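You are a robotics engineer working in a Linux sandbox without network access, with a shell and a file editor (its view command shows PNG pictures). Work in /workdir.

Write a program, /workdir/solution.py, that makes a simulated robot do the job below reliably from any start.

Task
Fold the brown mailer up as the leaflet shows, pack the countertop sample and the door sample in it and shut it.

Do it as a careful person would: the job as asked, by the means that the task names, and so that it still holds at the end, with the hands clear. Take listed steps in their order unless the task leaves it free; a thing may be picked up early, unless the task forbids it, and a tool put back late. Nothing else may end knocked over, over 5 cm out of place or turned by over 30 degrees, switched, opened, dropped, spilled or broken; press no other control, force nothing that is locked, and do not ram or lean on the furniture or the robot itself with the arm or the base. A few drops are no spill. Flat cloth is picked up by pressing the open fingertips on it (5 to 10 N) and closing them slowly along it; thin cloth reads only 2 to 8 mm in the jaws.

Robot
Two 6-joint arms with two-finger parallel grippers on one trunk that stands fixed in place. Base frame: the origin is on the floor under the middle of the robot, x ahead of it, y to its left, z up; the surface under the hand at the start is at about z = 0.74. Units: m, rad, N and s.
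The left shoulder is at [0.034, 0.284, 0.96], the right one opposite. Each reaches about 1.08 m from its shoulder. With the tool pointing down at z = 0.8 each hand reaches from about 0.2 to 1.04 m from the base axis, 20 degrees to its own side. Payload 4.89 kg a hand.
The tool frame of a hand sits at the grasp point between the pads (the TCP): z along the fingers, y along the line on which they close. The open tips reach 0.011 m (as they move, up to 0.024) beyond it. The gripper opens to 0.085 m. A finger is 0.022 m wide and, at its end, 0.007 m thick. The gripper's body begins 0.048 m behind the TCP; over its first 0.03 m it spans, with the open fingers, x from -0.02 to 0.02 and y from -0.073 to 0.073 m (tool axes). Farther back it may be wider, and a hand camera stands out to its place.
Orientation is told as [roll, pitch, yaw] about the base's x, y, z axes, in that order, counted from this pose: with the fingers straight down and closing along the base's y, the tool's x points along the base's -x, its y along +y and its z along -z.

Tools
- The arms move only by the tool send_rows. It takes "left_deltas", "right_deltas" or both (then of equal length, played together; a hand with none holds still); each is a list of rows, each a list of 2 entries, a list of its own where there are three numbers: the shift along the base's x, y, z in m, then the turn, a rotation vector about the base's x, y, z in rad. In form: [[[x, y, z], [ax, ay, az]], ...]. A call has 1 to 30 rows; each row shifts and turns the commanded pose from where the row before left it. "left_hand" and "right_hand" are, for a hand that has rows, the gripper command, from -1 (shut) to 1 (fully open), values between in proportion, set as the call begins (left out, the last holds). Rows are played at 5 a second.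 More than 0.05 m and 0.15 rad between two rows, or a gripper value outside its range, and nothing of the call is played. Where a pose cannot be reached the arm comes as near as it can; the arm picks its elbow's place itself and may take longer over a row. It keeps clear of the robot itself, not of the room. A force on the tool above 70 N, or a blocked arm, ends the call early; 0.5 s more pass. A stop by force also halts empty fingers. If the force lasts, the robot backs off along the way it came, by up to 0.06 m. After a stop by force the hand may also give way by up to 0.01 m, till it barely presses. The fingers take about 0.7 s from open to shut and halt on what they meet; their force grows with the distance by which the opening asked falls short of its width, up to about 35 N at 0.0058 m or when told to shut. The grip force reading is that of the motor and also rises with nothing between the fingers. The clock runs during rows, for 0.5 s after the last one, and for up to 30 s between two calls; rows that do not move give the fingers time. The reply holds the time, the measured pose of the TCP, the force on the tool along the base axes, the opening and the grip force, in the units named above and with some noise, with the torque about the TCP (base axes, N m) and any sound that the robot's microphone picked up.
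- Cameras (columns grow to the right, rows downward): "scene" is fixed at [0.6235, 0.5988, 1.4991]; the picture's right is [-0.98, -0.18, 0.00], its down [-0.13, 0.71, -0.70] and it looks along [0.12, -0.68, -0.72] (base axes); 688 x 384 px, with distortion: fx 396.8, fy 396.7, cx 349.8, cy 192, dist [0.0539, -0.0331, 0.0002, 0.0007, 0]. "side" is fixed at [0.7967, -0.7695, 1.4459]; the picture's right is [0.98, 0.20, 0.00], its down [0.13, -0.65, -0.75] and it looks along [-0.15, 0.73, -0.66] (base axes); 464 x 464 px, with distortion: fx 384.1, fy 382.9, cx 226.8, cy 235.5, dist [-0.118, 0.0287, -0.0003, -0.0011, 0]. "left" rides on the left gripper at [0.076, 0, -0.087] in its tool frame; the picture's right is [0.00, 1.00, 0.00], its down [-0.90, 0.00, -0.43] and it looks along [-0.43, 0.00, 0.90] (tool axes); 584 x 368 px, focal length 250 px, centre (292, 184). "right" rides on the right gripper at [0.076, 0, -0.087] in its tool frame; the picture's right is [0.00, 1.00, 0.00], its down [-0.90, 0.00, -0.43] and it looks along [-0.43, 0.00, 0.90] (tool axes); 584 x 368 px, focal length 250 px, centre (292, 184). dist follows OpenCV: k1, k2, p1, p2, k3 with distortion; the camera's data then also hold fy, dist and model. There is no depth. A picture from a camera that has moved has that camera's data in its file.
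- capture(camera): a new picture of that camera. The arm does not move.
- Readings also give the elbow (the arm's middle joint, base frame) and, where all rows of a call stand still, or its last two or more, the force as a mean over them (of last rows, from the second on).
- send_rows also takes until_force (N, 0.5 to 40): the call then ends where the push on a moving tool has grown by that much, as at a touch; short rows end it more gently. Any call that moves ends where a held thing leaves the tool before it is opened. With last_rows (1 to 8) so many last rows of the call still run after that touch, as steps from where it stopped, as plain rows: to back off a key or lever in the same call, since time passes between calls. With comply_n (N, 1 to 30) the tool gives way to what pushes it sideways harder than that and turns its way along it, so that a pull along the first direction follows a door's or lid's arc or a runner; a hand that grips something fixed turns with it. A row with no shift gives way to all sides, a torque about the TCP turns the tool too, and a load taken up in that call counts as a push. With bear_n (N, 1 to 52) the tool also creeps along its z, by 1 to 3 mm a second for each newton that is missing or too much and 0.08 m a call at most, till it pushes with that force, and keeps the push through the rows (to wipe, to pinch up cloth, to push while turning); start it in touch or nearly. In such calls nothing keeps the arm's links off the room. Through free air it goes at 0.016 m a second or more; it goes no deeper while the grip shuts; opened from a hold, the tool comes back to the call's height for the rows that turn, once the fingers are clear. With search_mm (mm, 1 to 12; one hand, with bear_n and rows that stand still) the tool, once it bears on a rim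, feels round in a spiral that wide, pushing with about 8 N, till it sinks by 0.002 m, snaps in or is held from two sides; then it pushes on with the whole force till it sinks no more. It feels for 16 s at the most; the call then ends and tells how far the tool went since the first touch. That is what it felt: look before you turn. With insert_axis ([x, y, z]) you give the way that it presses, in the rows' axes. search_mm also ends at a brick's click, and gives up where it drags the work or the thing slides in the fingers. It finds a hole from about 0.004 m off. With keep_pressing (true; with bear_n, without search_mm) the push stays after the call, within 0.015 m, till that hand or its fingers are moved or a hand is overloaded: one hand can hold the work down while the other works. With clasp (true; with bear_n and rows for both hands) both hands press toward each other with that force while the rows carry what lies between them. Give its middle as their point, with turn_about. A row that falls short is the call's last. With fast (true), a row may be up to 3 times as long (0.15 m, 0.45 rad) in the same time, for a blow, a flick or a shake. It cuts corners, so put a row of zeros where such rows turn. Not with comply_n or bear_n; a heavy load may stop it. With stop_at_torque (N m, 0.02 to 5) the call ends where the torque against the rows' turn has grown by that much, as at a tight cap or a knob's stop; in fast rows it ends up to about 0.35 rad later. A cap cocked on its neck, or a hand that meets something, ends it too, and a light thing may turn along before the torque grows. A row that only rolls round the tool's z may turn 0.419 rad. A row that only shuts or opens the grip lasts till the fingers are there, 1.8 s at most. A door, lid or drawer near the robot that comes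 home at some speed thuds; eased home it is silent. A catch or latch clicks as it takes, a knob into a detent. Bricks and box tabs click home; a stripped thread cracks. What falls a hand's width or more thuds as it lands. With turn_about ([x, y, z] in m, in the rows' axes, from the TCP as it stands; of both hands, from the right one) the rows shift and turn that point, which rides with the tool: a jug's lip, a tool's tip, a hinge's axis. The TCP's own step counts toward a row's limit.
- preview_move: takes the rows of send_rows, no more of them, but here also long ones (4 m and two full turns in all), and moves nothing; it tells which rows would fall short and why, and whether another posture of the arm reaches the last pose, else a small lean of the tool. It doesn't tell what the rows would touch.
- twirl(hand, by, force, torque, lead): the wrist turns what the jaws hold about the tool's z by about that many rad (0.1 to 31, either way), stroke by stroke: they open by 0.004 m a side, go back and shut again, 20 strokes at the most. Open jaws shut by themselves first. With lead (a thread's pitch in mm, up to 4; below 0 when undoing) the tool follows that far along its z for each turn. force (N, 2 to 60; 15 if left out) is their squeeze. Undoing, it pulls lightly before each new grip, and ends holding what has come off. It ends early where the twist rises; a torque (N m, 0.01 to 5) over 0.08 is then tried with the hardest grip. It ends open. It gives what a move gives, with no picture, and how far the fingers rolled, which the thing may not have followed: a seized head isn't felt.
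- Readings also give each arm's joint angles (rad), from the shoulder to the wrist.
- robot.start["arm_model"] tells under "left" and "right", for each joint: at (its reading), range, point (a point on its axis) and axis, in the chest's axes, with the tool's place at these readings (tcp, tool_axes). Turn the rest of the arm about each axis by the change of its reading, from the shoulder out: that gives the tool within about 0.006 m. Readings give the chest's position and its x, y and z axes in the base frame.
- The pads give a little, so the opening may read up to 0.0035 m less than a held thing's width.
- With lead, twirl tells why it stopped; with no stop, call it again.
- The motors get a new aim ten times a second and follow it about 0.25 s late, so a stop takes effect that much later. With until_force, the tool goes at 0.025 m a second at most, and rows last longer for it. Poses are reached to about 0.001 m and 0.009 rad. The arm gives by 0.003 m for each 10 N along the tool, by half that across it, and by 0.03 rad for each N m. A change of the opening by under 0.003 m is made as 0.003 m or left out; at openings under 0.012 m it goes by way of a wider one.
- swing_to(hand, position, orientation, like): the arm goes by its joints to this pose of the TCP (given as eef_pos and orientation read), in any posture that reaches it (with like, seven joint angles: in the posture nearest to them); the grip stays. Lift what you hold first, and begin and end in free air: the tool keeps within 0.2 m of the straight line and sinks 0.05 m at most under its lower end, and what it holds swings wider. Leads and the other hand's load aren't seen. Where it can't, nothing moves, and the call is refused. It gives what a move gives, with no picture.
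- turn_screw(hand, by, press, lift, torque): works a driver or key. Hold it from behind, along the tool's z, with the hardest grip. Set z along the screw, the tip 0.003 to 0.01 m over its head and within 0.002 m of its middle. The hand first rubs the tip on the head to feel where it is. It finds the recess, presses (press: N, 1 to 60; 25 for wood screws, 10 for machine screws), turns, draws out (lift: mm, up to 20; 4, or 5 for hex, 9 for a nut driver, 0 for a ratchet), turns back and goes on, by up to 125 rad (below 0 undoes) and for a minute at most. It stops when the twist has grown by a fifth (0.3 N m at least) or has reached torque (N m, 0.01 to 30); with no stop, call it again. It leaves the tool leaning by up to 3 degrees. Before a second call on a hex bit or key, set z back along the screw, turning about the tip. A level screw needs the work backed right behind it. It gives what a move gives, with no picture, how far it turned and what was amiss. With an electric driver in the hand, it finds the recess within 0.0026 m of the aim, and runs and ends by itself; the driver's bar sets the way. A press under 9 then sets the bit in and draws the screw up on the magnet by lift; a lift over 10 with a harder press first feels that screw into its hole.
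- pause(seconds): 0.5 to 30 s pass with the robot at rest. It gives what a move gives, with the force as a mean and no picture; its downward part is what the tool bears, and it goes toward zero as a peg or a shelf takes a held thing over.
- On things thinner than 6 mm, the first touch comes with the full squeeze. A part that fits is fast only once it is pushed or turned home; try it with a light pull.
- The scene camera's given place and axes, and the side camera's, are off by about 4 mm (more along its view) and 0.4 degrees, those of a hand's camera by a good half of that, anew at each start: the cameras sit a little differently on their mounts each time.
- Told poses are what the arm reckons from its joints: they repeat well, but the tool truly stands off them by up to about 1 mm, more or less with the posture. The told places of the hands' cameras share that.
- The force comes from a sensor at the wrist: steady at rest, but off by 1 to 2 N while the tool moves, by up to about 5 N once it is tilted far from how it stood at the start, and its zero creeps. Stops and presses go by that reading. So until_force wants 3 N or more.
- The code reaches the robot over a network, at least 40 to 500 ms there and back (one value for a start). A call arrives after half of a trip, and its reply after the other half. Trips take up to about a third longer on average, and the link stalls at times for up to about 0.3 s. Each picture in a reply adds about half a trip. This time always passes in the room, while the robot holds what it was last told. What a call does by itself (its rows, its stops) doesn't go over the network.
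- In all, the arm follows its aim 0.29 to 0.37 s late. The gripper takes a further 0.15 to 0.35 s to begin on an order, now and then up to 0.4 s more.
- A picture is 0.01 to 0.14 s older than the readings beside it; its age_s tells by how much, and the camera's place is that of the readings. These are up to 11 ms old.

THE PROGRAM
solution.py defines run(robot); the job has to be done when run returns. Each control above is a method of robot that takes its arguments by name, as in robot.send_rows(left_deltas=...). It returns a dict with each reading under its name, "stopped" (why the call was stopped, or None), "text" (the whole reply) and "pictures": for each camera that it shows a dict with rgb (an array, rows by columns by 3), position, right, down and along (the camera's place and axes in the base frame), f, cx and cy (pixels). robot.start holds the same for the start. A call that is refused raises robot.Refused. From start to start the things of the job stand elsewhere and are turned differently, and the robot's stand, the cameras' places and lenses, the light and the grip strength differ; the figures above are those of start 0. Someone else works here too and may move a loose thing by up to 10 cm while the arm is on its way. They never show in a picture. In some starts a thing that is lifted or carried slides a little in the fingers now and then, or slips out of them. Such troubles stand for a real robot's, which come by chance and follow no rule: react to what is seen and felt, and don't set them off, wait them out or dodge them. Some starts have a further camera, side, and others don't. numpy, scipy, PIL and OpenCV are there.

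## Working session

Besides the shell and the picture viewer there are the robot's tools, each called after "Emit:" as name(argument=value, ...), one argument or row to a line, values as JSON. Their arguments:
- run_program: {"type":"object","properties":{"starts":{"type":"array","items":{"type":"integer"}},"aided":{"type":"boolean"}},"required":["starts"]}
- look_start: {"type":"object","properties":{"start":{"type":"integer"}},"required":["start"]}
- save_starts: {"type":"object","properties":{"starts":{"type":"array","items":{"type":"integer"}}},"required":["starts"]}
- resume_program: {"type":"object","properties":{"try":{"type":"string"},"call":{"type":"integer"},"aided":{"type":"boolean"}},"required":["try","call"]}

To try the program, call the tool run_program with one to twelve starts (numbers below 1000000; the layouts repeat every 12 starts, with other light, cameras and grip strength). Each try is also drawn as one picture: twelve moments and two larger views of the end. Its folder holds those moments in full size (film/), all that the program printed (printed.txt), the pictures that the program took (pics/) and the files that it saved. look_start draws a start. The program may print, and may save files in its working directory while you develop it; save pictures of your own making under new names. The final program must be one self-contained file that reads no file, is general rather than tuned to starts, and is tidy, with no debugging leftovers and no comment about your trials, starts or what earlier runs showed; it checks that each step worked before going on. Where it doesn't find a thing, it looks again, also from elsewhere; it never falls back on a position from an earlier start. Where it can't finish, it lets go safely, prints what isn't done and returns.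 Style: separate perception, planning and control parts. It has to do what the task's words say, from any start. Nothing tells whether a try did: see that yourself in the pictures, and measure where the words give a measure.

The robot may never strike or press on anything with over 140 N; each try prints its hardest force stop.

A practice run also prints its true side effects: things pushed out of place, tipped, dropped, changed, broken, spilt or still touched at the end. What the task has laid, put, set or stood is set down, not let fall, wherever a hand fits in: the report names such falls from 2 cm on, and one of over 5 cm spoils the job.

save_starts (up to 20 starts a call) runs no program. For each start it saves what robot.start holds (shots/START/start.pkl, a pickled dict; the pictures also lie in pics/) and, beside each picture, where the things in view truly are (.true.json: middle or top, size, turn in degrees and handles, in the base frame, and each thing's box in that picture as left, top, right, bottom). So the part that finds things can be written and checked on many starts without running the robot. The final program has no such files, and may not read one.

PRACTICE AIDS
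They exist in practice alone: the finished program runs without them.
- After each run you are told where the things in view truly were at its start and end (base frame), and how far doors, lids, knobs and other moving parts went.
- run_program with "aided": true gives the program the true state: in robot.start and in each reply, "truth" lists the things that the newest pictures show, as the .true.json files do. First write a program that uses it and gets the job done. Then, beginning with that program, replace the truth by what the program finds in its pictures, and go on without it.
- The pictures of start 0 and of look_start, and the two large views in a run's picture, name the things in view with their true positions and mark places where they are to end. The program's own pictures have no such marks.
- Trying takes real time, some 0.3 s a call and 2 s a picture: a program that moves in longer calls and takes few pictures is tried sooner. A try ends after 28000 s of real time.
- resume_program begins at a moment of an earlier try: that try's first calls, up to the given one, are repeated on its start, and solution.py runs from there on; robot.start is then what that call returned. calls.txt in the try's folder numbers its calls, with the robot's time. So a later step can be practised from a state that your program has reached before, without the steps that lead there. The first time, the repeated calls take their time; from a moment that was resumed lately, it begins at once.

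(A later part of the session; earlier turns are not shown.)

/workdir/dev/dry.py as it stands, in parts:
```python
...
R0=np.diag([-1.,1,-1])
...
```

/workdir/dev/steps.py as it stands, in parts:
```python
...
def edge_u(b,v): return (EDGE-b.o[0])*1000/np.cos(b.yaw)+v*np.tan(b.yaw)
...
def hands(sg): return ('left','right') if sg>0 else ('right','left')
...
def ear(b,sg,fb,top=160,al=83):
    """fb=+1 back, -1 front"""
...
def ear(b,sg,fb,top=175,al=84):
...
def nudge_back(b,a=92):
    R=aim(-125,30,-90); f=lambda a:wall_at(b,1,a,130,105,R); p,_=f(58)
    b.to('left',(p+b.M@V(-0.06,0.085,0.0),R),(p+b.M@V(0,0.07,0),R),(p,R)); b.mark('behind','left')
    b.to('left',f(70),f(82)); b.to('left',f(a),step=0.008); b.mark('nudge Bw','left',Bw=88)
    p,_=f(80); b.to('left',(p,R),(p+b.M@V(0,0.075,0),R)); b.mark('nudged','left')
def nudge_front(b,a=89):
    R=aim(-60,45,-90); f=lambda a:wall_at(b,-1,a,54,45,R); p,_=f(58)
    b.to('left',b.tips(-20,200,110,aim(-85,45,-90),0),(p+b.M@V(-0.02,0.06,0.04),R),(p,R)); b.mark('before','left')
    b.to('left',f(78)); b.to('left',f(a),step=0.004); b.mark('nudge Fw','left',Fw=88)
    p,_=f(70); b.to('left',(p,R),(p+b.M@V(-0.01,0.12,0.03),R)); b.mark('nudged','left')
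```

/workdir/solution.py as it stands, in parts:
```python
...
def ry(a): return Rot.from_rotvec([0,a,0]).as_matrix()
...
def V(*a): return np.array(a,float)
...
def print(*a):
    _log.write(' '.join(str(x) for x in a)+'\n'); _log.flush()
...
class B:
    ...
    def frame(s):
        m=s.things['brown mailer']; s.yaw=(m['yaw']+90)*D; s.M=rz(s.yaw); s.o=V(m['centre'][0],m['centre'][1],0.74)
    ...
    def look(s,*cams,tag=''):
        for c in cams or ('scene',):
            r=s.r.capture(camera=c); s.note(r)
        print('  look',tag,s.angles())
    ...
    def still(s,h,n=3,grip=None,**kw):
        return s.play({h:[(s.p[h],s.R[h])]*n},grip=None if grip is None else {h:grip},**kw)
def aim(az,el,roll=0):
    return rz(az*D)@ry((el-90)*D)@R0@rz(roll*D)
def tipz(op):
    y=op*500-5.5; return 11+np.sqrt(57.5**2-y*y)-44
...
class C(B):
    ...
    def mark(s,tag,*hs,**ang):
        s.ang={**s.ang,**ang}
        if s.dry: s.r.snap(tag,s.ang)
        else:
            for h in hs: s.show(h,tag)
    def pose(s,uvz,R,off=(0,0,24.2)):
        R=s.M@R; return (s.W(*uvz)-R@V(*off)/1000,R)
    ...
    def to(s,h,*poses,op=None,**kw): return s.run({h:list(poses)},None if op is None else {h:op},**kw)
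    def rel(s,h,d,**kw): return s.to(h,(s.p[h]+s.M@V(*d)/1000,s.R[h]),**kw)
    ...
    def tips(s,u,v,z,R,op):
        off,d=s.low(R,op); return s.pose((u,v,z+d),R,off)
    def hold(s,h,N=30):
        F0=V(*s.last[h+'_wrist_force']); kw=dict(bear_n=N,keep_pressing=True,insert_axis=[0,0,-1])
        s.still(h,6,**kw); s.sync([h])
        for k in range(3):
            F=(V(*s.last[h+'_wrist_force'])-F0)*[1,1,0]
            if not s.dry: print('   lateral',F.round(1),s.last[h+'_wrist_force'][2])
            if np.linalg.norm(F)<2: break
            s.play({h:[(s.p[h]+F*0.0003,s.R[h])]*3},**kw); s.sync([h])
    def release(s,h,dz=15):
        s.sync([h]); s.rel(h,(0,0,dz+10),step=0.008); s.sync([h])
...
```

```bash
cd /workdir
cat >> dev/steps.py <<'EOF'
def side_home(b,sg,op=0): return b.tips(-15,sg*190,110,aim(-sg*90,50,-sg*90),op)
def inside_hold(b,sg):
    w,h=hands(sg); b.frame(); RH=ry(-10*D)@R0
    b.run({w:[side_home(b,sg)],h:[b.tips(-20,-sg*120,130,RH,56)]},{w:0,h:56})
    b.to(h,b.tips(-12,-sg*22,100,RH,56),b.tips(0,-sg*22,40,RH,56)); b.to(h,b.tips(5,-sg*22,4,RH,56),step=0.015); b.hold(h); b.mark('inside',h)
def leave(b,sg):
    w,h=hands(sg); b.release(h); b.rel(h,(-15,0,75)); b.rel(h,(0,-sg*110,20)); b.mark('left',h)
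def side(b,sg):
    w,h=hands(sg); S='L' if sg>0 else 'R'; op=46
    def upper(P,R):
        y=R[:,1]*(1 if R[1,1]*sg<0 else -1)
        return b.pose(V(*P)-y*(op/2+3.5),R,(0,0,tipz(op/1000)))
    def lift(a):
        R=aim(-sg*np.interp(a,[35,80],[75,90]),np.interp(a,[60,90],[22,15]),-sg*90); r=np.interp(a,[0,90],[117,112])
        return upper((np.interp(a,[35,85],[-52,-6]),sg*(98+r*np.cos(a*D)+4*np.sin(a*D)),1.4+r*np.sin(a*D)-4*np.cos(a*D)),R)
    p,R=lift(-10)
    b.to(w,(p+b.M@V(-0.035,0,0.12),R),op=op); b.to(w,(p+b.M@V(-0.035,0,0),R)); b.to(w,(p,R),step=0.02); b.mark('under side',w)
    b.to(w,*[lift(a) for a in np.linspace(0,88,9)]); b.mark('roll 0',w,**{S+'ow':90})
    def Rw(el): return aim(-sg*90,el,-sg*90)
    def fold(v,z): return upper((-6,sg*v,z),Rw(max(15,np.arcsin(min(1,(102-v)/49.5))/D)))
    for g,pts in((45,[(93,111),(85,108),(77,102),(70,96)]),(70,[(65,88),(62,78)])):
        b.to(w,*[fold(*p) for p in pts],ast=0.09); b.mark('roll %d'%g,w,**{S+'wt':min(g,90),S+'iw':max(g-90,0)})
    leave(b,sg)
    for g,pts in((90,[(59,68)]),(105,[(57,60)]),(120,[(55,50)]),(130,[(53,36)])):
        b.to(w,*[fold(*p) for p in pts],ast=0.09,step=0.008); b.mark('roll %d'%g,w,**{S+'wt':min(g,90),S+'iw':max(g-90,0)})
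    b.to(w,b.pose((-6,sg*79,26),Rw(90),(0,0,22)),step=0.01); b.mark('down',w,**{S+'wt':72,S+'iw':72})
    b.to(w,b.pose((-6,sg*87,22),Rw(90),(0,0,22)),op=26,step=0.004); b.mark('half',w)
    b.to(w,b.pose((-6,sg*94,20),Rw(90),(0,0,24)),op=0,step=0.002)
    if not b.dry: print(b.last['text'])
    b.still(w,3); b.mark('squeeze',w,**{S+'wt':90,S+'iw':90})
    b.to(w,(b.p[w],b.R[w]),(b.p[w],b.R[w]),(b.p[w],b.R[w]),op=35); b.rel(w,(0,0,90)); b.mark('rolled',w)
EOF
cat > dev/e10.py <<'EOF'
EDGE=0.566
def run(robot):
    b=C(robot); b.look('scene'); b.frame(); b.ang=dict(Bw=82,Fw=84,LBe=-14,RBe=-14,LFe=-14,RFe=-14); b.mark('0')
    inside_hold(b,-1); ear(b,-1,1); ear(b,-1,-1); leave(b,-1); b.look('scene')
    inside_hold(b,1); ear(b,1,1,al=76); ear(b,1,-1,al=76); nudge_back(b); nudge_front(b); side(b,1); b.look('scene','side')
    if b.dry: inside_hold(b,-1); side(b,-1)
EOF
./mk e10; python3 dev/dry.py solution.py 0.548 0.05 1 0.516
```

```text
0              arms 9000             own 9000 body 9000 table  999 ik 0.000 dq 0.00 q5 1.6 1.6 q6 0.2 -0.1  
inside         arms  140 grip-grip   own   99 body  169 table   40 ik 0.000 dq 0.14 q5 1.6 0.9 q6 0.4 -0.1  
RBe start      arms  118 grip-grip   own   99 body  184 table   33 ik 0.000 dq 0.19 q5 1.6 0.8 q6 0.4 -0.3  
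RBe 45         arms   98 grip-grip   own   99 body  184 table   34 ik 0.000 dq 0.14 q5 1.6 0.8 q6 0.4 -0.1  
RBe 100        arms   56 grip-grip   own   99 body  184 table   39 ik 0.000 dq 0.09 q5 1.6 0.8 q6 0.4 0.3  
RBe 150        arms   33 grip-grip   own   99 body  184 table   40 ik 0.000 dq 0.07 q5 1.6 0.9 q6 0.4 0.6  r:Rlidwg=2
RBe 175        arms   32 grip-grip   own   99 body  184 table   39 ik 0.000 dq 0.01 q5 1.6 0.9 q6 0.4 0.6  r:Bw=4 r:lid=5 r:Rlidwg=-1
RBe done       arms   32 grip-grip   own   99 body  184 table   39 ik 0.000 dq 0.15 q5 1.6 0.8 q6 0.4 0.0  r:Bw=4 r:lid=5 r:Rlidwg=-1
RFe start      arms  106 grip-grip   own   99 body   88 table   40 ik 0.000 dq 0.16 q5 1.6 0.8 q6 0.4 0.5  
RFe 45         arms   96 grip-grip   own   99 body   89 table   39 ik 0.000 dq 0.16 q5 1.6 0.8 q6 0.4 0.1  
RFe 100        arms   55 grip-grip   own   99 body  182 table   39 ik 0.000 dq 0.08 q5 1.6 0.8 q6 0.4 -0.1  
RFe 150        arms   28 grip-grip   own   99 body  184 table   40 ik 0.000 dq 0.05 q5 1.6 0.8 q6 0.4 -0.2  
RFe 175        arms   23 grip-grip   own   99 body  184 table   39 ik 0.000 dq 0.01 q5 1.6 0.8 q6 0.4 -0.1  r:Fw=4
RFe done       arms   23 grip-grip   own   99 body  184 table   39 ik 0.000 dq 0.09 q5 1.6 0.8 q6 0.4 -0.1  r:Fw=4
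left           arms  116 grip-grip   own   99 body  170 table   46 ik 0.000 dq 0.09 q5 1.6 0.8 q6 0.2 -0.1  
inside         arms  139 grip-grip   own   97 body  143 table   40 ik 0.000 dq 0.15 q5 0.9 1.7 q6 -0.3 0.5  
LBe start      arms  119 grip-grip   own   97 body  160 table   28 ik 0.000 dq 0.14 q5 0.8 1.7 q6 -0.5 0.5  
LBe 45         arms   98 grip-grip   own   97 body  160 table   28 ik 0.000 dq 0.13 q5 0.8 1.7 q6 -0.3 0.5  
LBe 100        arms   54 grip-grip   own   97 body  160 table   40 ik 0.000 dq 0.09 q5 0.8 1.7 q6 0.1 0.5  
LBe 150        arms   34 grip-grip   own   97 body  160 table   40 ik 0.000 dq 0.07 q5 0.8 1.7 q6 0.4 0.5  
LBe 175        arms   34 grip-grip   own   97 body  160 table   40 ik 0.000 dq 0.01 q5 0.8 1.7 q6 0.4 0.5  l:Bw=4 l:Llidwg=0
LBe done       arms   34 grip-grip   own   97 body  160 table   40 ik 0.000 dq 0.16 q5 0.8 1.7 q6 -0.2 0.5  l:Bw=4 l:Llidwg=0
LFe start      arms  106 grip-grip   own   97 body   80 table   40 ik 0.000 dq 0.22 q5 0.8 1.7 q6 0.1 0.5  
LFe 45         arms   95 grip-grip   own   97 body   82 table   40 ik 0.000 dq 0.17 q5 0.8 1.7 q6 -0.2 0.5  
LFe 100        arms   52 grip-grip   own   97 body  160 table   40 ik 0.000 dq 0.07 q5 0.8 1.7 q6 -0.3 0.5  
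LFe 150        arms   29 grip-grip   own   97 body  160 table   40 ik 0.000 dq 0.04 q5 0.8 1.7 q6 -0.4 0.5  
LFe 175        arms   25 grip-grip   own   97 body  160 table   40 ik 0.000 dq 0.01 q5 0.8 1.7 q6 -0.3 0.5  l:Fw=4
LFe done       arms   25 grip-grip   own   97 body  160 table   40 ik 0.000 dq 0.10 q5 0.8 1.7 q6 -0.4 0.5  l:Fw=4
behind         arms  117 grip-grip   own   97 body  160 table   40 ik 0.000 dq 0.25 q5 0.8 1.7 q6 -1.0 0.5  
nudge Bw       arms   91 grip-grip   own   97 body  160 table   40 ik 0.000 dq 0.11 q5 0.8 1.7 q6 -1.0 0.5  
nudged         arms  110 grip-grip   own   97 body  160 table   40 ik 0.000 dq 0.12 q5 0.9 1.7 q6 -1.1 0.5  
before         arms   55 grip-grip   own   97 body   50 table   40 ik 0.000 dq 0.37 q5 1.0 1.7 q6 0.8 0.5  
nudge Fw       arms   47 grip-grip   own   97 body   68 table   40 ik 0.000 dq 0.07 q5 1.0 1.7 q6 0.8 0.5  
nudged         arms   54 grip-grip   own   97 body   62 table   40 ik 0.000 dq 0.24 q5 0.8 1.7 q6 0.3 0.5  
under side     arms  137 grip-grip   own   97 body   22 table    2 ik 0.000 dq 0.31 q5 0.5 1.7 q6 -0.7 0.5  l:Liw=5
roll 0         arms   59 grip-grip   own   97 body   60 table   22 ik 0.000 dq 0.14 q5 0.4 1.7 q6 -0.8 0.5  
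roll 45        arms   23 grip-grip   own   97 body  160 table   40 ik 0.000 dq 0.21 q5 0.7 1.7 q6 -0.1 0.5  l:LBe=4 l:LFe=2 l:Low=2
roll 70        arms   16 grip-grip   own   97 body  160 table   40 ik 0.000 dq 0.07 q5 0.9 1.7 q6 0.0 0.5  l:LBe=2 l:LFe=1 l:Low=2
left           arms   18 grip-grip   own   97 body  143 table   46 ik 0.000 dq 0.08 q5 0.9 1.6 q6 0.0 0.4  r:Liw=-1
roll 90        arms  141 grip-grip   own   99 body  173 table   69 ik 0.000 dq 0.06 q5 1.1 1.6 q6 0.1 0.4  l:LBe=1 l:LFe=1 l:Low=2
roll 105       arms  134 grip-grip   own   99 body  173 table   68 ik 0.000 dq 0.09 q5 1.1 1.6 q6 0.1 0.4  l:LBe=1 l:LFe=1 l:Low=2
roll 120       arms  122 grip-grip   own   99 body  173 table   66 ik 0.000 dq 0.06 q5 1.3 1.6 q6 0.2 0.4  l:LBe=1 l:LFe=1 l:Low=2
roll 130       arms  106 grip-grip   own   99 body  173 table   65 ik 0.000 dq 0.09 q5 1.4 1.6 q6 0.3 0.4  l:LBe=1 l:LFe=1 l:Low=2
down           arms   97 grip-grip   own   99 body  173 table   64 ik 0.000 dq 0.07 q5 1.6 1.6 q6 0.3 0.4  l:LBe=1 l:LFe=1 l:Low=2
half           arms  104 grip-grip   own   99 body  173 table   60 ik 0.000 dq 0.01 q5 1.6 1.6 q6 0.3 0.4  l:LBe=0 l:LFe=-1 l:Low=-1 l:Lwt=-1 l:Liw=-1
squeeze        arms  113 rgrip-w3    own   99 body  173 table   60 ik 0.000 dq 0.00 q5 1.6 1.6 q6 0.3 0.4  l:LBe=0 l:LFe=-1 l:Low=-1
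rolled         arms   94 grip-grip   own   99 body  173 table   60 ik 0.000 dq 0.12 q5 1.6 1.6 q6 0.3 0.4  
inside         arms  121 grip-grip   own   99 body  169 table   40 ik 0.000 dq 0.13 q5 1.6 0.9 q6 0.4 -0.1  l:Liw=5
under side     arms  136 grip-grip   own   99 body   39 table  -23 ik 0.000 dq 0.18 q5 1.6 0.4 q6 0.4 -0.2  r:Riw=5
roll 0         arms   60 grip-grip   own   99 body   76 table   -3 ik 0.000 dq 0.15 q5 1.6 0.3 q6 0.4 -0.3  
roll 45        arms   24 grip-grip   own   99 body  184 table   40 ik 0.000 dq 0.13 q5 1.6 0.7 q6 0.4 0.1  r:RBe=4 r:RFe=2 r:Row=2
roll 70        arms   17 grip-grip   own   99 body  184 table   40 ik 0.000 dq 0.07 q5 1.6 1.0 q6 0.4 0.2  r:RBe=2 r:RFe=1 r:Row=2
left           arms   18 grip-grip   own   99 body  170 table   46 ik 0.000 dq 0.09 q5 1.6 1.0 q6 0.2 0.2  l:Riw=-1
roll 90        arms  141 grip-grip   own  101 body  198 table   69 ik 0.000 dq 0.06 q5 1.6 1.1 q6 0.2 0.3  r:RBe=1 r:RFe=1 r:Row=2
roll 105       arms  134 grip-grip   own  101 body  198 table   68 ik 0.000 dq 0.09 q5 1.6 1.2 q6 0.2 0.3  r:RBe=1 r:RFe=1 r:Row=2
roll 120       arms  122 grip-grip   own  101 body  197 table   66 ik 0.000 dq 0.06 q5 1.6 1.3 q6 0.2 0.3  r:RBe=1 r:RFe=1 r:Row=2
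roll 130       arms  106 grip-grip   own  101 body  185 table   65 ik 0.000 dq 0.09 q5 1.6 1.4 q6 0.2 0.4  r:RBe=1 r:RFe=1 r:Row=2
down           arms   98 grip-grip   own  101 body  175 table   64 ik 0.000 dq 0.07 q5 1.6 1.6 q6 0.2 0.4  r:RBe=1 r:RFe=1 r:Row=2
half           arms  104 grip-grip   own  101 body  176 table   60 ik 0.000 dq 0.01 q5 1.6 1.6 q6 0.2 0.4  r:RBe=0 r:RFe=-1 r:Row=-1 r:Rwt=-1 r:Riw=-1
squeeze        arms  113 lgrip-w3    own  101 body  178 table   60 ik 0.000 dq 0.00 q5 1.6 1.6 q6 0.2 0.4  r:RBe=0 r:RFe=-1 r:Row=-1
rolled         arms   94 grip-grip   own  101 body  169 table   60 ik 0.000 dq 0.10 q5 1.6 1.6 q6 0.2 0.4  
```

```bash
cd /workdir && python3 - <<'EOF'
s=open('dev/steps.py').read()
i=s.rindex('def side_home'); a,t=s[:i],s[i:]
t=t.replace("RH,56","RH,34").replace("h:56","h:34").replace("-sg*22","-sg*33")
t=t.replace("[35,85],[-52,-6]","[35,85],[edge_u(b,sg*225)-22,-6]").replace("np.interp(a,[35,80],[75,90])","np.interp(a,[35,80],[72,90])")
open('dev/steps.py','w').write(a+t)
EOF
./mk e10; python3 dev/dry.py solution.py 0.592 0.109 1 0.566 | grep -E "inside|under|roll [047]|left"
```

```text
inside         arms  153 grip-grip   own  100 body  193 table   42 ik 0.000 dq 0.12 q5 1.6 0.9 q6 0.3 0.1  
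left           arms  130 grip-grip   own  100 body  193 table   48 ik 0.000 dq 0.09 q5 1.6 0.8 q6 0.1 0.0  
inside         arms  152 grip-grip   own   97 body  144 table   42 ik 0.000 dq 0.15 q5 0.9 1.7 q6 -0.4 0.6  
under side     arms  148 grip-grip   own   97 body   57 table   42 ik 0.000 dq 0.27 q5 0.5 1.7 q6 -0.7 0.6  l:Liw=3
roll 0         arms   73 grip-grip   own   97 body   94 table   42 ik 0.000 dq 0.16 q5 0.4 1.7 q6 -0.9 0.6  
roll 45        arms   35 grip-grip   own   97 body  167 table   42 ik 0.000 dq 0.20 q5 0.7 1.7 q6 -0.3 0.6  l:LBe=4 l:LFe=2 l:Low=2
roll 70        arms   31 grip-grip   own   97 body  167 table   42 ik 0.000 dq 0.06 q5 0.9 1.7 q6 -0.1 0.6  l:LBe=2 l:LFe=1 l:Low=2
left           arms   33 grip-grip   own   97 body  144 table   48 ik 0.000 dq 0.08 q5 0.9 1.6 q6 -0.1 0.4  r:Liw=5
inside         arms  132 grip-grip   own  100 body  177 table   42 ik 0.000 dq 0.13 q5 1.6 0.9 q6 0.3 0.1  l:Lwt=3 l:Liw=2
under side     arms  147 grip-grip   own  100 body   93 table    8 ik 0.000 dq 0.28 q5 1.6 0.4 q6 0.3 0.4  r:Riw=5
roll 0         arms   73 grip-grip   own  100 body  130 table   29 ik 0.000 dq 0.22 q5 1.6 0.3 q6 0.3 0.1  
roll 45        arms   37 grip-grip   own  100 body  215 table   42 ik 0.000 dq 0.10 q5 1.6 0.7 q6 0.3 0.3  r:RBe=4 r:RFe=2 r:Row=2
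roll 70        arms   30 grip-grip   own  100 body  215 table   42 ik 0.000 dq 0.07 q5 1.6 1.0 q6 0.3 0.3  r:RBe=2 r:RFe=1 r:Row=2
left           arms   33 grip-grip   own  100 body  193 table   48 ik 0.000 dq 0.09 q5 1.6 1.0 q6 0.1 0.3  l:Lwt=5 l:Liw=4 l:Riw=5
```

Emit:
resume_program(
  try="021_start5",
  call=81,
  aided=true,
)

```text
start 5: the program ran to its end; ended at 312 s after 76 calls; force stops 0; side effects: sample box left side is still touched; sample box left inner is still touched; sample box front is still touched; picture: runs/026_start5/film.png
truly, at the start (base frame, m): brown mailer middle [0.743, 0.166, 0.741], turned -92.0 degrees; countertop sample middle [0.886, -0.089, 0.749], turned 101.0 degrees; brown mailer inside top [0.747, 0.166, 0.743], turned -92.0 degrees; door sample middle [0.8, -0.234, 0.749], turned -53.0 degrees; brown mailer left front ear middle [0.656, 0.292, 0.741], turned to -0.0 degrees (shut 90.0, open 0.0); brown mailer front wall middle [0.65, 0.17, 0.741], turned to 0.0 degrees (shut 90.0, open 0.0); brown mailer left outer wall middle [0.748, 0.297, 0.741], turned to 0.0 degrees (shut 90.0, open 0.0); brown mailer left wall top middle [0.75, 0.333, 0.741], turned to 0.0 degrees (shut 90.0, open 0.0); filter bowl middle [0.74, -0.5, 0.846], turned -90.0 degrees; brown mailer left inner wall middle [0.751, 0.368, 0.741], turned to 0.0 degrees (shut 90.0, open 0.0); brown mailer right front ear middle [0.646, 0.047, 0.741], turned to -0.0 degrees (shut 90.0, open 0.0); brown mailer right inner wall middle [0.735, -0.036, 0.741], turned to 0.0 degrees (shut 90.0, open 0.0); white insert cup middle [0.645, 0.51, 0.773], turned -92.0 degrees; brown mailer left back ear middle [0.841, 0.285, 0.741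], turned to 0.0 degrees (shut 90.0, open 0.0); brown mailer right outer wall middle [0.738, 0.035, 0.741], turned to 0.0 degrees (shut 90.0, open 0.0); brown mailer back wall middle [0.837, 0.162, 0.741], turned to -0.0 degrees (shut 90.0, open 0.0)
truly, at the end (base frame, m): brown mailer middle [0.555, 0.123, 0.809], turned -93.0 degrees; countertop sample middle [0.886, -0.089, 0.749], turned 101.0 degrees; brown mailer inside top [0.559, 0.123, 0.806], turned -93.0 degrees; door sample middle [0.8, -0.234, 0.749], turned -53.0 degrees; brown mailer left front ear middle [0.566, 0.212, 0.87], turned to 89.2 degrees (shut 90.0, open 0.0); brown mailer left inner wall middle [0.593, 0.192, 0.842], turned to 66.3 degrees (shut 90.0, open 0.0); brown mailer left wall top middle [0.614, 0.213, 0.859], turned to 76.6 degrees (shut 90.0, open 0.0); brown mailer left outer wall middle [0.587, 0.218, 0.839], turned to 87.7 degrees (shut 90.0, open 0.0); brown mailer left back ear middle [0.61, 0.216, 0.81], turned to 89.2 degrees (shut 90.0, open 0.0); brown mailer right front ear middle [0.555, 0.022, 0.848], turned to 88.0 degrees (shut 90.0, open 0.0); brown mailer front wall middle [0.543, 0.116, 0.88], turned to 83.8 degrees (shut 90.0, open 0.0); brown mailer right wall top middle [0.548, -0.042, 0.791], turned to 0.6 degrees (shut 90.0, open 0.0); brown mailer right outer wall middle [0.549, -0.007, 0.794], turned to 2.1 degrees (shut 90.0, open 0.0); brown mailer right inner wall middle [0.548, -0.078, 0.788], turned to 0.5 degrees (shut 90.0, open 0.0); brown mailer right back ear middle [0.6, 0.026, 0.787], turned to 86.3 degrees (shut 90.0, open 0.0); brown mailer back wall middle [0.62, 0.124, 0.776], turned to 83.8 degrees (shut 90.0, open 0.0)
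truly, parts that move: brown mailer left front ear turns from 90 (shut) to 0 (open) degrees: -0 at the start, -14.1 to 172 on the way, 89.2 at the end; brown mailer front wall turns from 90 (shut) to 0 (open) degrees: 0 at the start, 0 to 87.5 on the way, 83.8 at the end; brown mailer left outer wall turns from 90 (shut) to 0 (open) degrees: 0 at the start, 0 to 90.5 on the way, 87.7 at the end; brown mailer left wall top turns from 90 (shut) to 0 (open) degrees: 0 at the start, 0 to 98.2 on the way, 76.6 at the end; brown mailer left inner wall turns from 90 (shut) to 0 (open) degrees: 0 at the start, 0 to 84.8 on the way, 66.3 at the end; brown mailer right front ear turns from 90 (shut) to 0 (open) degrees: -0 at the start, -14.1 to 167.8 on the way, 88 at the end; brown mailer right inner wall turns from 90 (shut) to 0 (open) degrees: 0 at the start, 0 to 0.5 on the way, 0.5 at the end; brown mailer left back ear turns from 90 (shut) to 0 (open) degrees: 0 at the start, -14.3 to 166.6 on the way, 89.2 at the end
```

```bash
cd /workdir && ./lg | grep -v -E "e (start|45|100|150) "
```

```text
/workdir/runs/026_start5 157 311.9 s capture
 look Fw=84 LFe=-14 RBe=-14 RFe=-14 | [0.592, 0.109, 0.741] -89.0 t0
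inside t=176.4 l tcp=[ 0.5 32.3 27.1] F=[-0.7 -0.2 30.8] op=0.0353 Bw=80 Fw=84 LBe=-14 LFe=-14 RFe=-14 | [0.592, 0.109, 0.741] -89.0 t0
RBe 175 t=188.1 r tcp=[ 43. -71.1 43.5] F=[-1.5 0.7 0.3] op=0.0000 Bw=71 Fw=84 LBe=-14 LFe=-14 RBe=164 RFe=-14 | [0.592, 0.109, 0.741] -89.0 t0
RBe done t=191.7 r tcp=[ 27.4 -175.5 71.4] F=[-0.5 1.1 0.2] op=0.0000 Bw=71 Fw=84 LBe=-14 LFe=-14 RBe=87 RFe=-14 | [0.592, 0.109, 0.741] -89.0 t0
RFe 175 t=202.9 r tcp=[-42.8 -71.2 43.9] F=[-0.1 0.3 0.3] op=0.0000 Bw=71 Fw=73 LBe=-14 LFe=-14 RBe=87 RFe=168 | [0.592, 0.109, 0.741] -89.0 t0
RFe done t=206.4 r tcp=[ -27.5 -175. 71.2] F=[-1.3 1.5 0.1] op=0.0000 Bw=71 Fw=73 LBe=-14 LFe=-14 RBe=87 RFe=89 | [0.593, 0.109, 0.741] -89.0 t0
STOP stopped in row 4 (left hand): the held thing left the tool; the comman
left t=212.4 l tcp=[-14.4 142.7 147. ] F=[-0. -0.4 0. ] op=0.0331 LBe=-14 LFe=-14 RBe=87 RFe=89 | [0.592, 0.109, 0.741] -89.0 t0
 look LBe=-14 LFe=-14 RBe=87 RFe=89 | [0.592, 0.109, 0.741] -89.0 t0
inside t=225.9 r tcp=[ 0.5 -33.1 27.2] F=[ 0.2 -0.7 31. ] op=0.0353 Bw=71 Fw=73 LFe=-14 RBe=87 RFe=89 | [0.592, 0.11, 0.741] -89.0 t0
LBe 175 t=238.2 l tcp=[48.5 71.5 45. ] F=[-1.4 -2.3 0.4] op=0.0000 Bw=68 Fw=73 LBe=167 LFe=-14 RBe=87 RFe=88 | [0.593, 0.108, 0.741] -90.0 t0
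LBe done t=242.8 l tcp=[ 32. 175.4 75. ] F=[-0.9 -3.4 0.3] op=0.0000 Bw=68 Fw=73 LBe=88 LFe=-14 RBe=87 RFe=88 | [0.593, 0.108, 0.741] -90.0 t0
LFe 175 t=253.9 l tcp=[-46.8 71. 45.4] F=[-0.1 -2.4 1.2] op=0.0000 Bw=68 Fw=71 LBe=88 LFe=172 RBe=87 RFe=88 | [0.593, 0.108, 0.741] -90.0 t0
LFe done t=257.5 l tcp=[-30.7 174.8 75.2] F=[-1.7 -3.7 1.1] op=0.0000 Bw=68 Fw=71 LBe=88 LFe=91 RBe=87 RFe=88 | [0.593, 0.108, 0.741] -90.0 t0
behind t=261.2 l tcp=[155.4 122.7 116.1] F=[-1.9 -2.8 1.6] op=0.0000 Bw=68 Fw=71 LBe=88 LFe=91 RBe=87 RFe=88 | [0.593, 0.108, 0.741] -90.0 t0
nudge Bw t=265.1 l tcp=[ 81.8 121.2 143.6] F=[-0.5 -3.1 1.4] op=0.0000 Bw=92 Fw=71 LBe=88 LFe=91 RBe=87 RFe=88 | [0.593, 0.108, 0.741] -90.0 t0
nudged t=266.7 l tcp=[109.7 196.6 138.9] F=[-1.3 -2.5 1.7] op=0.0000 Bw=84 Fw=71 LBe=88 LFe=91 RBe=87 RFe=88 | [0.593, 0.108, 0.741] -90.0 t0
before t=271.0 l tcp=[-109.7 59.8 57. ] F=[-1. -3.4 -0.3] op=0.0000 Bw=84 Fw=71 LBe=88 LFe=91 RBe=87 RFe=88 | [0.593, 0.108, 0.741] -90.0 t0
nudge Fw t=274.8 l tcp=[-84. 59.2 71.8] F=[-1.8 -3.1 -0.6] op=0.0000 Bw=84 Fw=87 LBe=88 LFe=91 RBe=87 RFe=88 | [0.593, 0.108, 0.741] -90.0 t0
nudged t=276.7 l tcp=[-111.3 178.6 94.4] F=[-0.9 -3.6 -0.5] op=0.0000 Bw=84 Fw=85 LBe=88 LFe=91 RBe=87 RFe=88 | [0.593, 0.108, 0.741] -90.0 t0
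under side t=281.8 l tcp=[-52. 239.8 -39.1] F=[-1.3 -4.1 -0.2] op=0.0464 Bw=84 Fw=85 LBe=88 LFe=91 RBe=87 RFe=88 | [0.593, 0.108, 0.741] -90.0 t0
roll 0 t=284.6 l tcp=[ -5.3 132.8 93.1] F=[-1.9 -3.1 0.4] op=0.0464 Bw=84 Fw=85 LBe=88 LFe=91 Liw=5 Low=83 Lwt=6 RBe=87 RFe=88 | [0.593, 0.108, 0.741] -90.0 t0
roll 45 t=286.9 l tcp=[ -5.1 103.6 90.6] F=[ 0.6 -2.3 2.7] op=0.0468 Bw=84 Fw=85 LBe=92 LFe=92 Liw=13 Low=90 Lwt=32 RBe=87 RFe=88 | [0.593, 0.108, 0.741] -90.0 t0
roll 70 t=288.7 l tcp=[-5.1 97.4 85.1] F=[-2. 2.8 10.9] op=0.0475 Bw=84 Fw=85 LBe=91 LFe=92 Liw=8 Low=90 Lwt=59 RBe=87 RFe=88 | [0.593, 0.108, 0.741] -90.0 t0
STOP stopped in row 4 (right hand): the held thing left the tool; the comma
left t=295.7 r tcp=[ -14.8 -143.5 147.4] F=[-0.5 0.4 -0.3] op=0.0331 Bw=84 Fw=85 LBe=90 LFe=91 Liw=9 Low=90 Lwt=66 RBe=87 RFe=88 | [0.593, 0.109, 0.741] -90.0 t0
roll 90 t=297.1 l tcp=[-4.4 92. 74.8] F=[-0.5 -1.1 2.6] op=0.0468 Bw=84 Fw=85 LBe=91 LFe=91 Liw=10 Low=90 Lwt=80 RBe=87 RFe=88 | [0.593, 0.108, 0.741] -90.0 t0
roll 105 t=298.3 l tcp=[-4.8 88.9 70.5] F=[-0.9 -0.3 4.2] op=0.0468 Bw=84 Fw=85 LBe=91 LFe=91 Liw=13 Low=90 Lwt=88 RBe=87 RFe=88 | [0.593, 0.106, 0.741] -90.0 t0
roll 120 t=299.7 l tcp=[-4.4 86.2 64.8] F=[-0.8 -0.9 3.9] op=0.0468 Bw=85 Fw=85 LBe=90 LFe=91 Liw=23 Low=90 Lwt=92 RBe=87 RFe=88 | [0.593, 0.106, 0.741] -90.0 t0
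roll 130 t=301.1 l tcp=[-5.3 81.3 54.5] F=[-0.5 -1.2 2.8] op=0.0468 Bw=85 Fw=85 LBe=90 LFe=91 Liw=35 Low=90 Lwt=95 RBe=87 RFe=88 | [0.593, 0.106, 0.741] -90.0 t0
down t=302.5 l tcp=[-5.6 77.9 48.9] F=[-0. -1.5 2.1] op=0.0468 Bw=86 Fw=86 LBe=90 LFe=90 Liw=41 Low=90 Lwt=97 RBe=87 RFe=88 | [0.593, 0.107, 0.741] -90.0 t0
half t=304.1 l tcp=[-5.4 86. 44.9] F=[ 0.1 -1.8 2.2] op=0.0259 Bw=86 Fw=86 LBe=90 LFe=90 Liw=61 Low=90 Lwt=98 RBe=87 RFe=88 | [0.594, 0.108, 0.741] -89.0 t0
time: 305.9
left joints allow a turn about the tool's z of: [3.142, -2.793]
squeeze t=307.5 l tcp=[-5. 92.8 45.7] F=[ 0.2 -0. 2.1] op=0.0196 Bw=86 Fw=86 LBe=89 LFe=89 Liw=85 Low=89 Lwt=83 RBe=86 RFe=88 | [0.595, 0.111, 0.742] -89.0 t0
rolled t=311.1 l tcp=[ -5.3 92.7 134.1] F=[ 0.1 -0.5 -0.1] op=0.0356 Bw=84 Fw=84 LBe=89 LFe=89 Liw=66 Low=88 Lwt=77 RBe=86 RFe=88 Row=2 | [0.555, 0.123, 0.809] -93.0 t54
 look Bw=84 Fw=84 LBe=89 LFe=89 Liw=66 Low=88 Lwt=77 RBe=86 RFe=88 Row=2 | [0.555, 0.123, 0.809] -93.0 t54
```

```bash
cd /workdir; ls; wc -l dev/*.py
```

```text
dev
lg
mk
pics
runs
shots
solution.py
start0
v
   77 dev/base.py
   46 dev/base2.py
   25 dev/cam.py
   55 dev/dry.py
   14 dev/e1.py
    6 dev/e10.py
    7 dev/e11.py
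   11 dev/e12.py
   18 dev/e2.py
   32 dev/e3.py
   42 dev/e4.py
   36 dev/e5.py
    5 dev/e6.py
    5 dev/e7.py
    7 dev/e8.py
   22 dev/e9.py
  127 dev/kin.py
   15 dev/ortho.py
  205 dev/steps.py
  755 total
```

```bash
cd /workdir; cat dev/base.py dev/base2.py
```

```text
import numpy as np, cv2, time
from scipy.spatial.transform import Rotation as Rot
np.set_printoptions(precision=4,suppress=True,linewidth=200)
R0=np.diag([-1.,1.,-1.])
D=np.pi/180
def rpy2R(o): return Rot.from_euler('xyz',o).as_matrix()@R0
def R2rpy(R): return Rot.from_matrix(R@R0).as_euler('xyz')
def rz(a): return Rot.from_rotvec([0,0,a]).as_matrix()
def ry(a): return Rot.from_rotvec([0,a,0]).as_matrix()
def rx(a): return Rot.from_rotvec([a,0,0]).as_matrix()
def V(*a): return np.array(a,float)
H=('left','right')
_log=open('log.txt','w')
def print(*a):
    _log.write(' '.join(str(x) for x in a)+'\n'); _log.flush()
SHORT={'left':'L','right':'R','front':'F','back':'B','inner':'i','outer':'o','wall':'w','top':'t','ear':'e','lid':'lid','wing':'wg'}
class B:
    def __init__(s,robot):
        s.r=robot; s.last=robot.start
        if 'left_eef_pos' not in s.last: s.last=robot.pause(seconds=0.5)
        s.sync(); s.things={}; s.note(robot.start); s.note(s.last)
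    def sync(s,hs=H):
        if not hasattr(s,'p'): s.p={}; s.R={}
        for h in hs:
            s.p[h]=np.array(s.last[h+'_eef_pos']); s.R[h]=rpy2R(s.last[h+'_orientation'])
    def note(s,r):
        t=r.get('truth') or []
        if isinstance(t,dict): t=t.get('things',[])
        s.cur={x['name']:x for x in t}; s.things.update(s.cur)
    def frame(s):
        m=s.things['brown mailer']; s.yaw=(m['yaw']+90)*D; s.M=rz(s.yaw); s.o=V(m['centre'][0],m['centre'][1],0.74)
    def W(s,u,v,z): return s.o+s.M@V(u,v,z)/1000
    def L(s,p): return s.M.T@(np.array(p)-s.o)*1000
    def angles(s):
        o=[]
        for n,t in s.cur.items():
            if 'now' in t and n.startswith('brown mailer'):
                if abs(t['now'])>=0.5: o.append(''.join(SHORT.get(w,w) for w in n.split()[2:])+'=%.0f'%t['now'])
        m=s.cur.get('brown mailer')
        return ' '.join(sorted(o))+(' | %s %s t%s'%(m['centre'],m['yaw'],m['tilt']) if m else '')
    def look(s,*cams,tag=''):
        for c in cams or ('scene',):
            r=s.r.capture(camera=c); s.note(r)
        print('  look',tag,s.angles())
    def show(s,h,tag=''):
        r=s.last
        print('%s t=%.1f %s tcp=%s F=%s T=%s op=%.4f'%(tag,r['time'],h[0],np.round(s.L(r[h+'_eef_pos']),1),np.round(s.M.T@np.array(r[h+'_wrist_force']),1),np.round(s.M.T@np.array(r[h+'_ft_torque']),2),r[h+'_opening']), s.angles())
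    def play(s,paths,grip=None,step=0.045,ast=0.14,**kw):
        """paths: hand -> list of (p,R), equal length"""
        rows={h:[] for h in paths}; cur={h:(s.p[h],s.R[h]) for h in paths}
        for k in range(len(next(iter(paths.values())))):
            dw={}; n=1
            for h in paths:
                p,R=paths[h][k]; d=np.array(p)-cur[h][0]; w=Rot.from_matrix(R@cur[h][1].T).as_rotvec(); dw[h]=(d,w); cur[h]=(np.array(p,float),R)
                n=max(n,int(np.ceil(max(np.linalg.norm(d)/step,np.linalg.norm(w)/ast))))
            for h in paths: rows[h]+=[[(dw[h][0]/n).tolist(),(dw[h][1]/n).tolist()]]*n
        N=len(next(iter(rows.values())))
        for i in range(0,N,30):
            a={h+'_deltas':rows[h][i:i+30] for h in rows}
            for h,g in (grip or {}).items(): a[h+'_hand']=g
            s.last=s.r.send_rows(**a,**kw); s.note(s.last)
            if s.last['stopped']:
                print('STOP',s.last['stopped'][:70]); s.sync(list(paths)); return s.last
            if 'out of reach' in s.last['text']:
                print('REACH',[l for l in s.last['text'].split('\n') if 'out of reach' in l]); raise SystemExit
        for h in paths: s.p[h],s.R[h]=cur[h]
        for h in paths:
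            e=np.linalg.norm(s.p[h]-s.last[h+'_eef_pos'])
            if e>0.02: print('SHORT',h,e,[l for l in s.last['text'].split('\n') if not l.split(':')[0].replace('left_','').replace('right_','') in ('eef_pos','orientation','wrist_force','ft_torque','opening','finger_force','joint angles','elbow','chest position','chest axes','time')])
        return s.last
    def go(s,h,p,R=None,grip=None,**kw):
        return s.play({h:[(p,s.R[h] if R is None else R)]},grip=None if grip is None else {h:grip},**kw)
    def tip(s,h,uvz,R=None,off=(0,0,0.024),**kw):
        R=s.R[h] if R is None else R
        return s.go(h,s.W(*uvz)-R@V(*off),R,**kw)
    def still(s,h,n=3,grip=None,**kw):
        return s.play({h:[(s.p[h],s.R[h])]*n},grip=None if grip is None else {h:grip},**kw)
def aim(az,el,roll=0):
    return rz(az*D)@ry((el-90)*D)@R0@rz(roll*D)
def tipz(op):
    y=op*500-5.5; return 11+np.sqrt(57.5**2-y*y)-44
def gcmd(mm): return mm/42.5-1
def unit(a): return a/np.linalg.norm(a)
class C(B):
    ang={}
    def __init__(s,robot):
        super().__init__(robot); s.dry=type(robot).__name__=='Dry'; s.op={h:s.last[h+'_opening']*1000 for h in H}
    def mark(s,tag,*hs,**ang):
        s.ang={**s.ang,**ang}
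        if s.dry: s.r.snap(tag,s.ang)
        else:
            for h in hs: s.show(h,tag)
    def pose(s,uvz,R,off=(0,0,24.2)):
        R=s.M@R; return (s.W(*uvz)-R@V(*off)/1000,R)
    def run(s,paths,op=None,step=0.045,ast=0.14,**kw):
        """like play, but goes on after the false 'left the tool' stop"""
        g=None if op is None else {h:gcmd(o) for h,o in op.items()}
        if op: s.op.update(op)
        for k in range(3):
            r=s.play(paths,g,step,ast,**kw)
            if not(r['stopped'] and 'left the tool' in r['stopped']): return r
            h=next(iter(paths)); i=int(np.argmin([np.linalg.norm(p-s.p[h]) for p,R in paths[h]])); paths={h:v[i:] for h,v in paths.items()}
        return r
    def to(s,h,*poses,op=None,**kw): return s.run({h:list(poses)},None if op is None else {h:op},**kw)
    def rel(s,h,d,**kw): return s.to(h,(s.p[h]+s.M@V(*d)/1000,s.R[h]),**kw)
    def low(s,R,op):
        """offset of the fingertips' middle and how far the lowest corner lies under it"""
        z=tipz(op/1000); return V(0,0,z), 11*abs(R[2,0])+(op/2+7)*abs(R[2,1])
    def tips(s,u,v,z,R,op):
        off,d=s.low(R,op); return s.pose((u,v,z+d),R,off)
    def hold(s,h,N=30):
        F0=V(*s.last[h+'_wrist_force']); kw=dict(bear_n=N,keep_pressing=True,insert_axis=[0,0,-1])
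        s.still(h,6,**kw); s.sync([h])
        for k in range(3):
            F=(V(*s.last[h+'_wrist_force'])-F0)*[1,1,0]
            if not s.dry: print('   lateral',F.round(1),s.last[h+'_wrist_force'][2])
            if np.linalg.norm(F)<2: break
            s.play({h:[(s.p[h]+F*0.0003,s.R[h])]*3},**kw); s.sync([h])
    def release(s,h,dz=15):
        s.sync([h]); s.rel(h,(0,0,dz+10),step=0.008); s.sync([h])
    def push(s,P,n,R,op=0):
        """closed fingertip touching the face at P, whose normal n points at the finger"""
        return s.pose(V(*P)+n*(1.4+11*abs(n@R[:,0])+(op/2+7)*abs(n@R[:,1])),R,(0,0,tipz(op/1000)))
```

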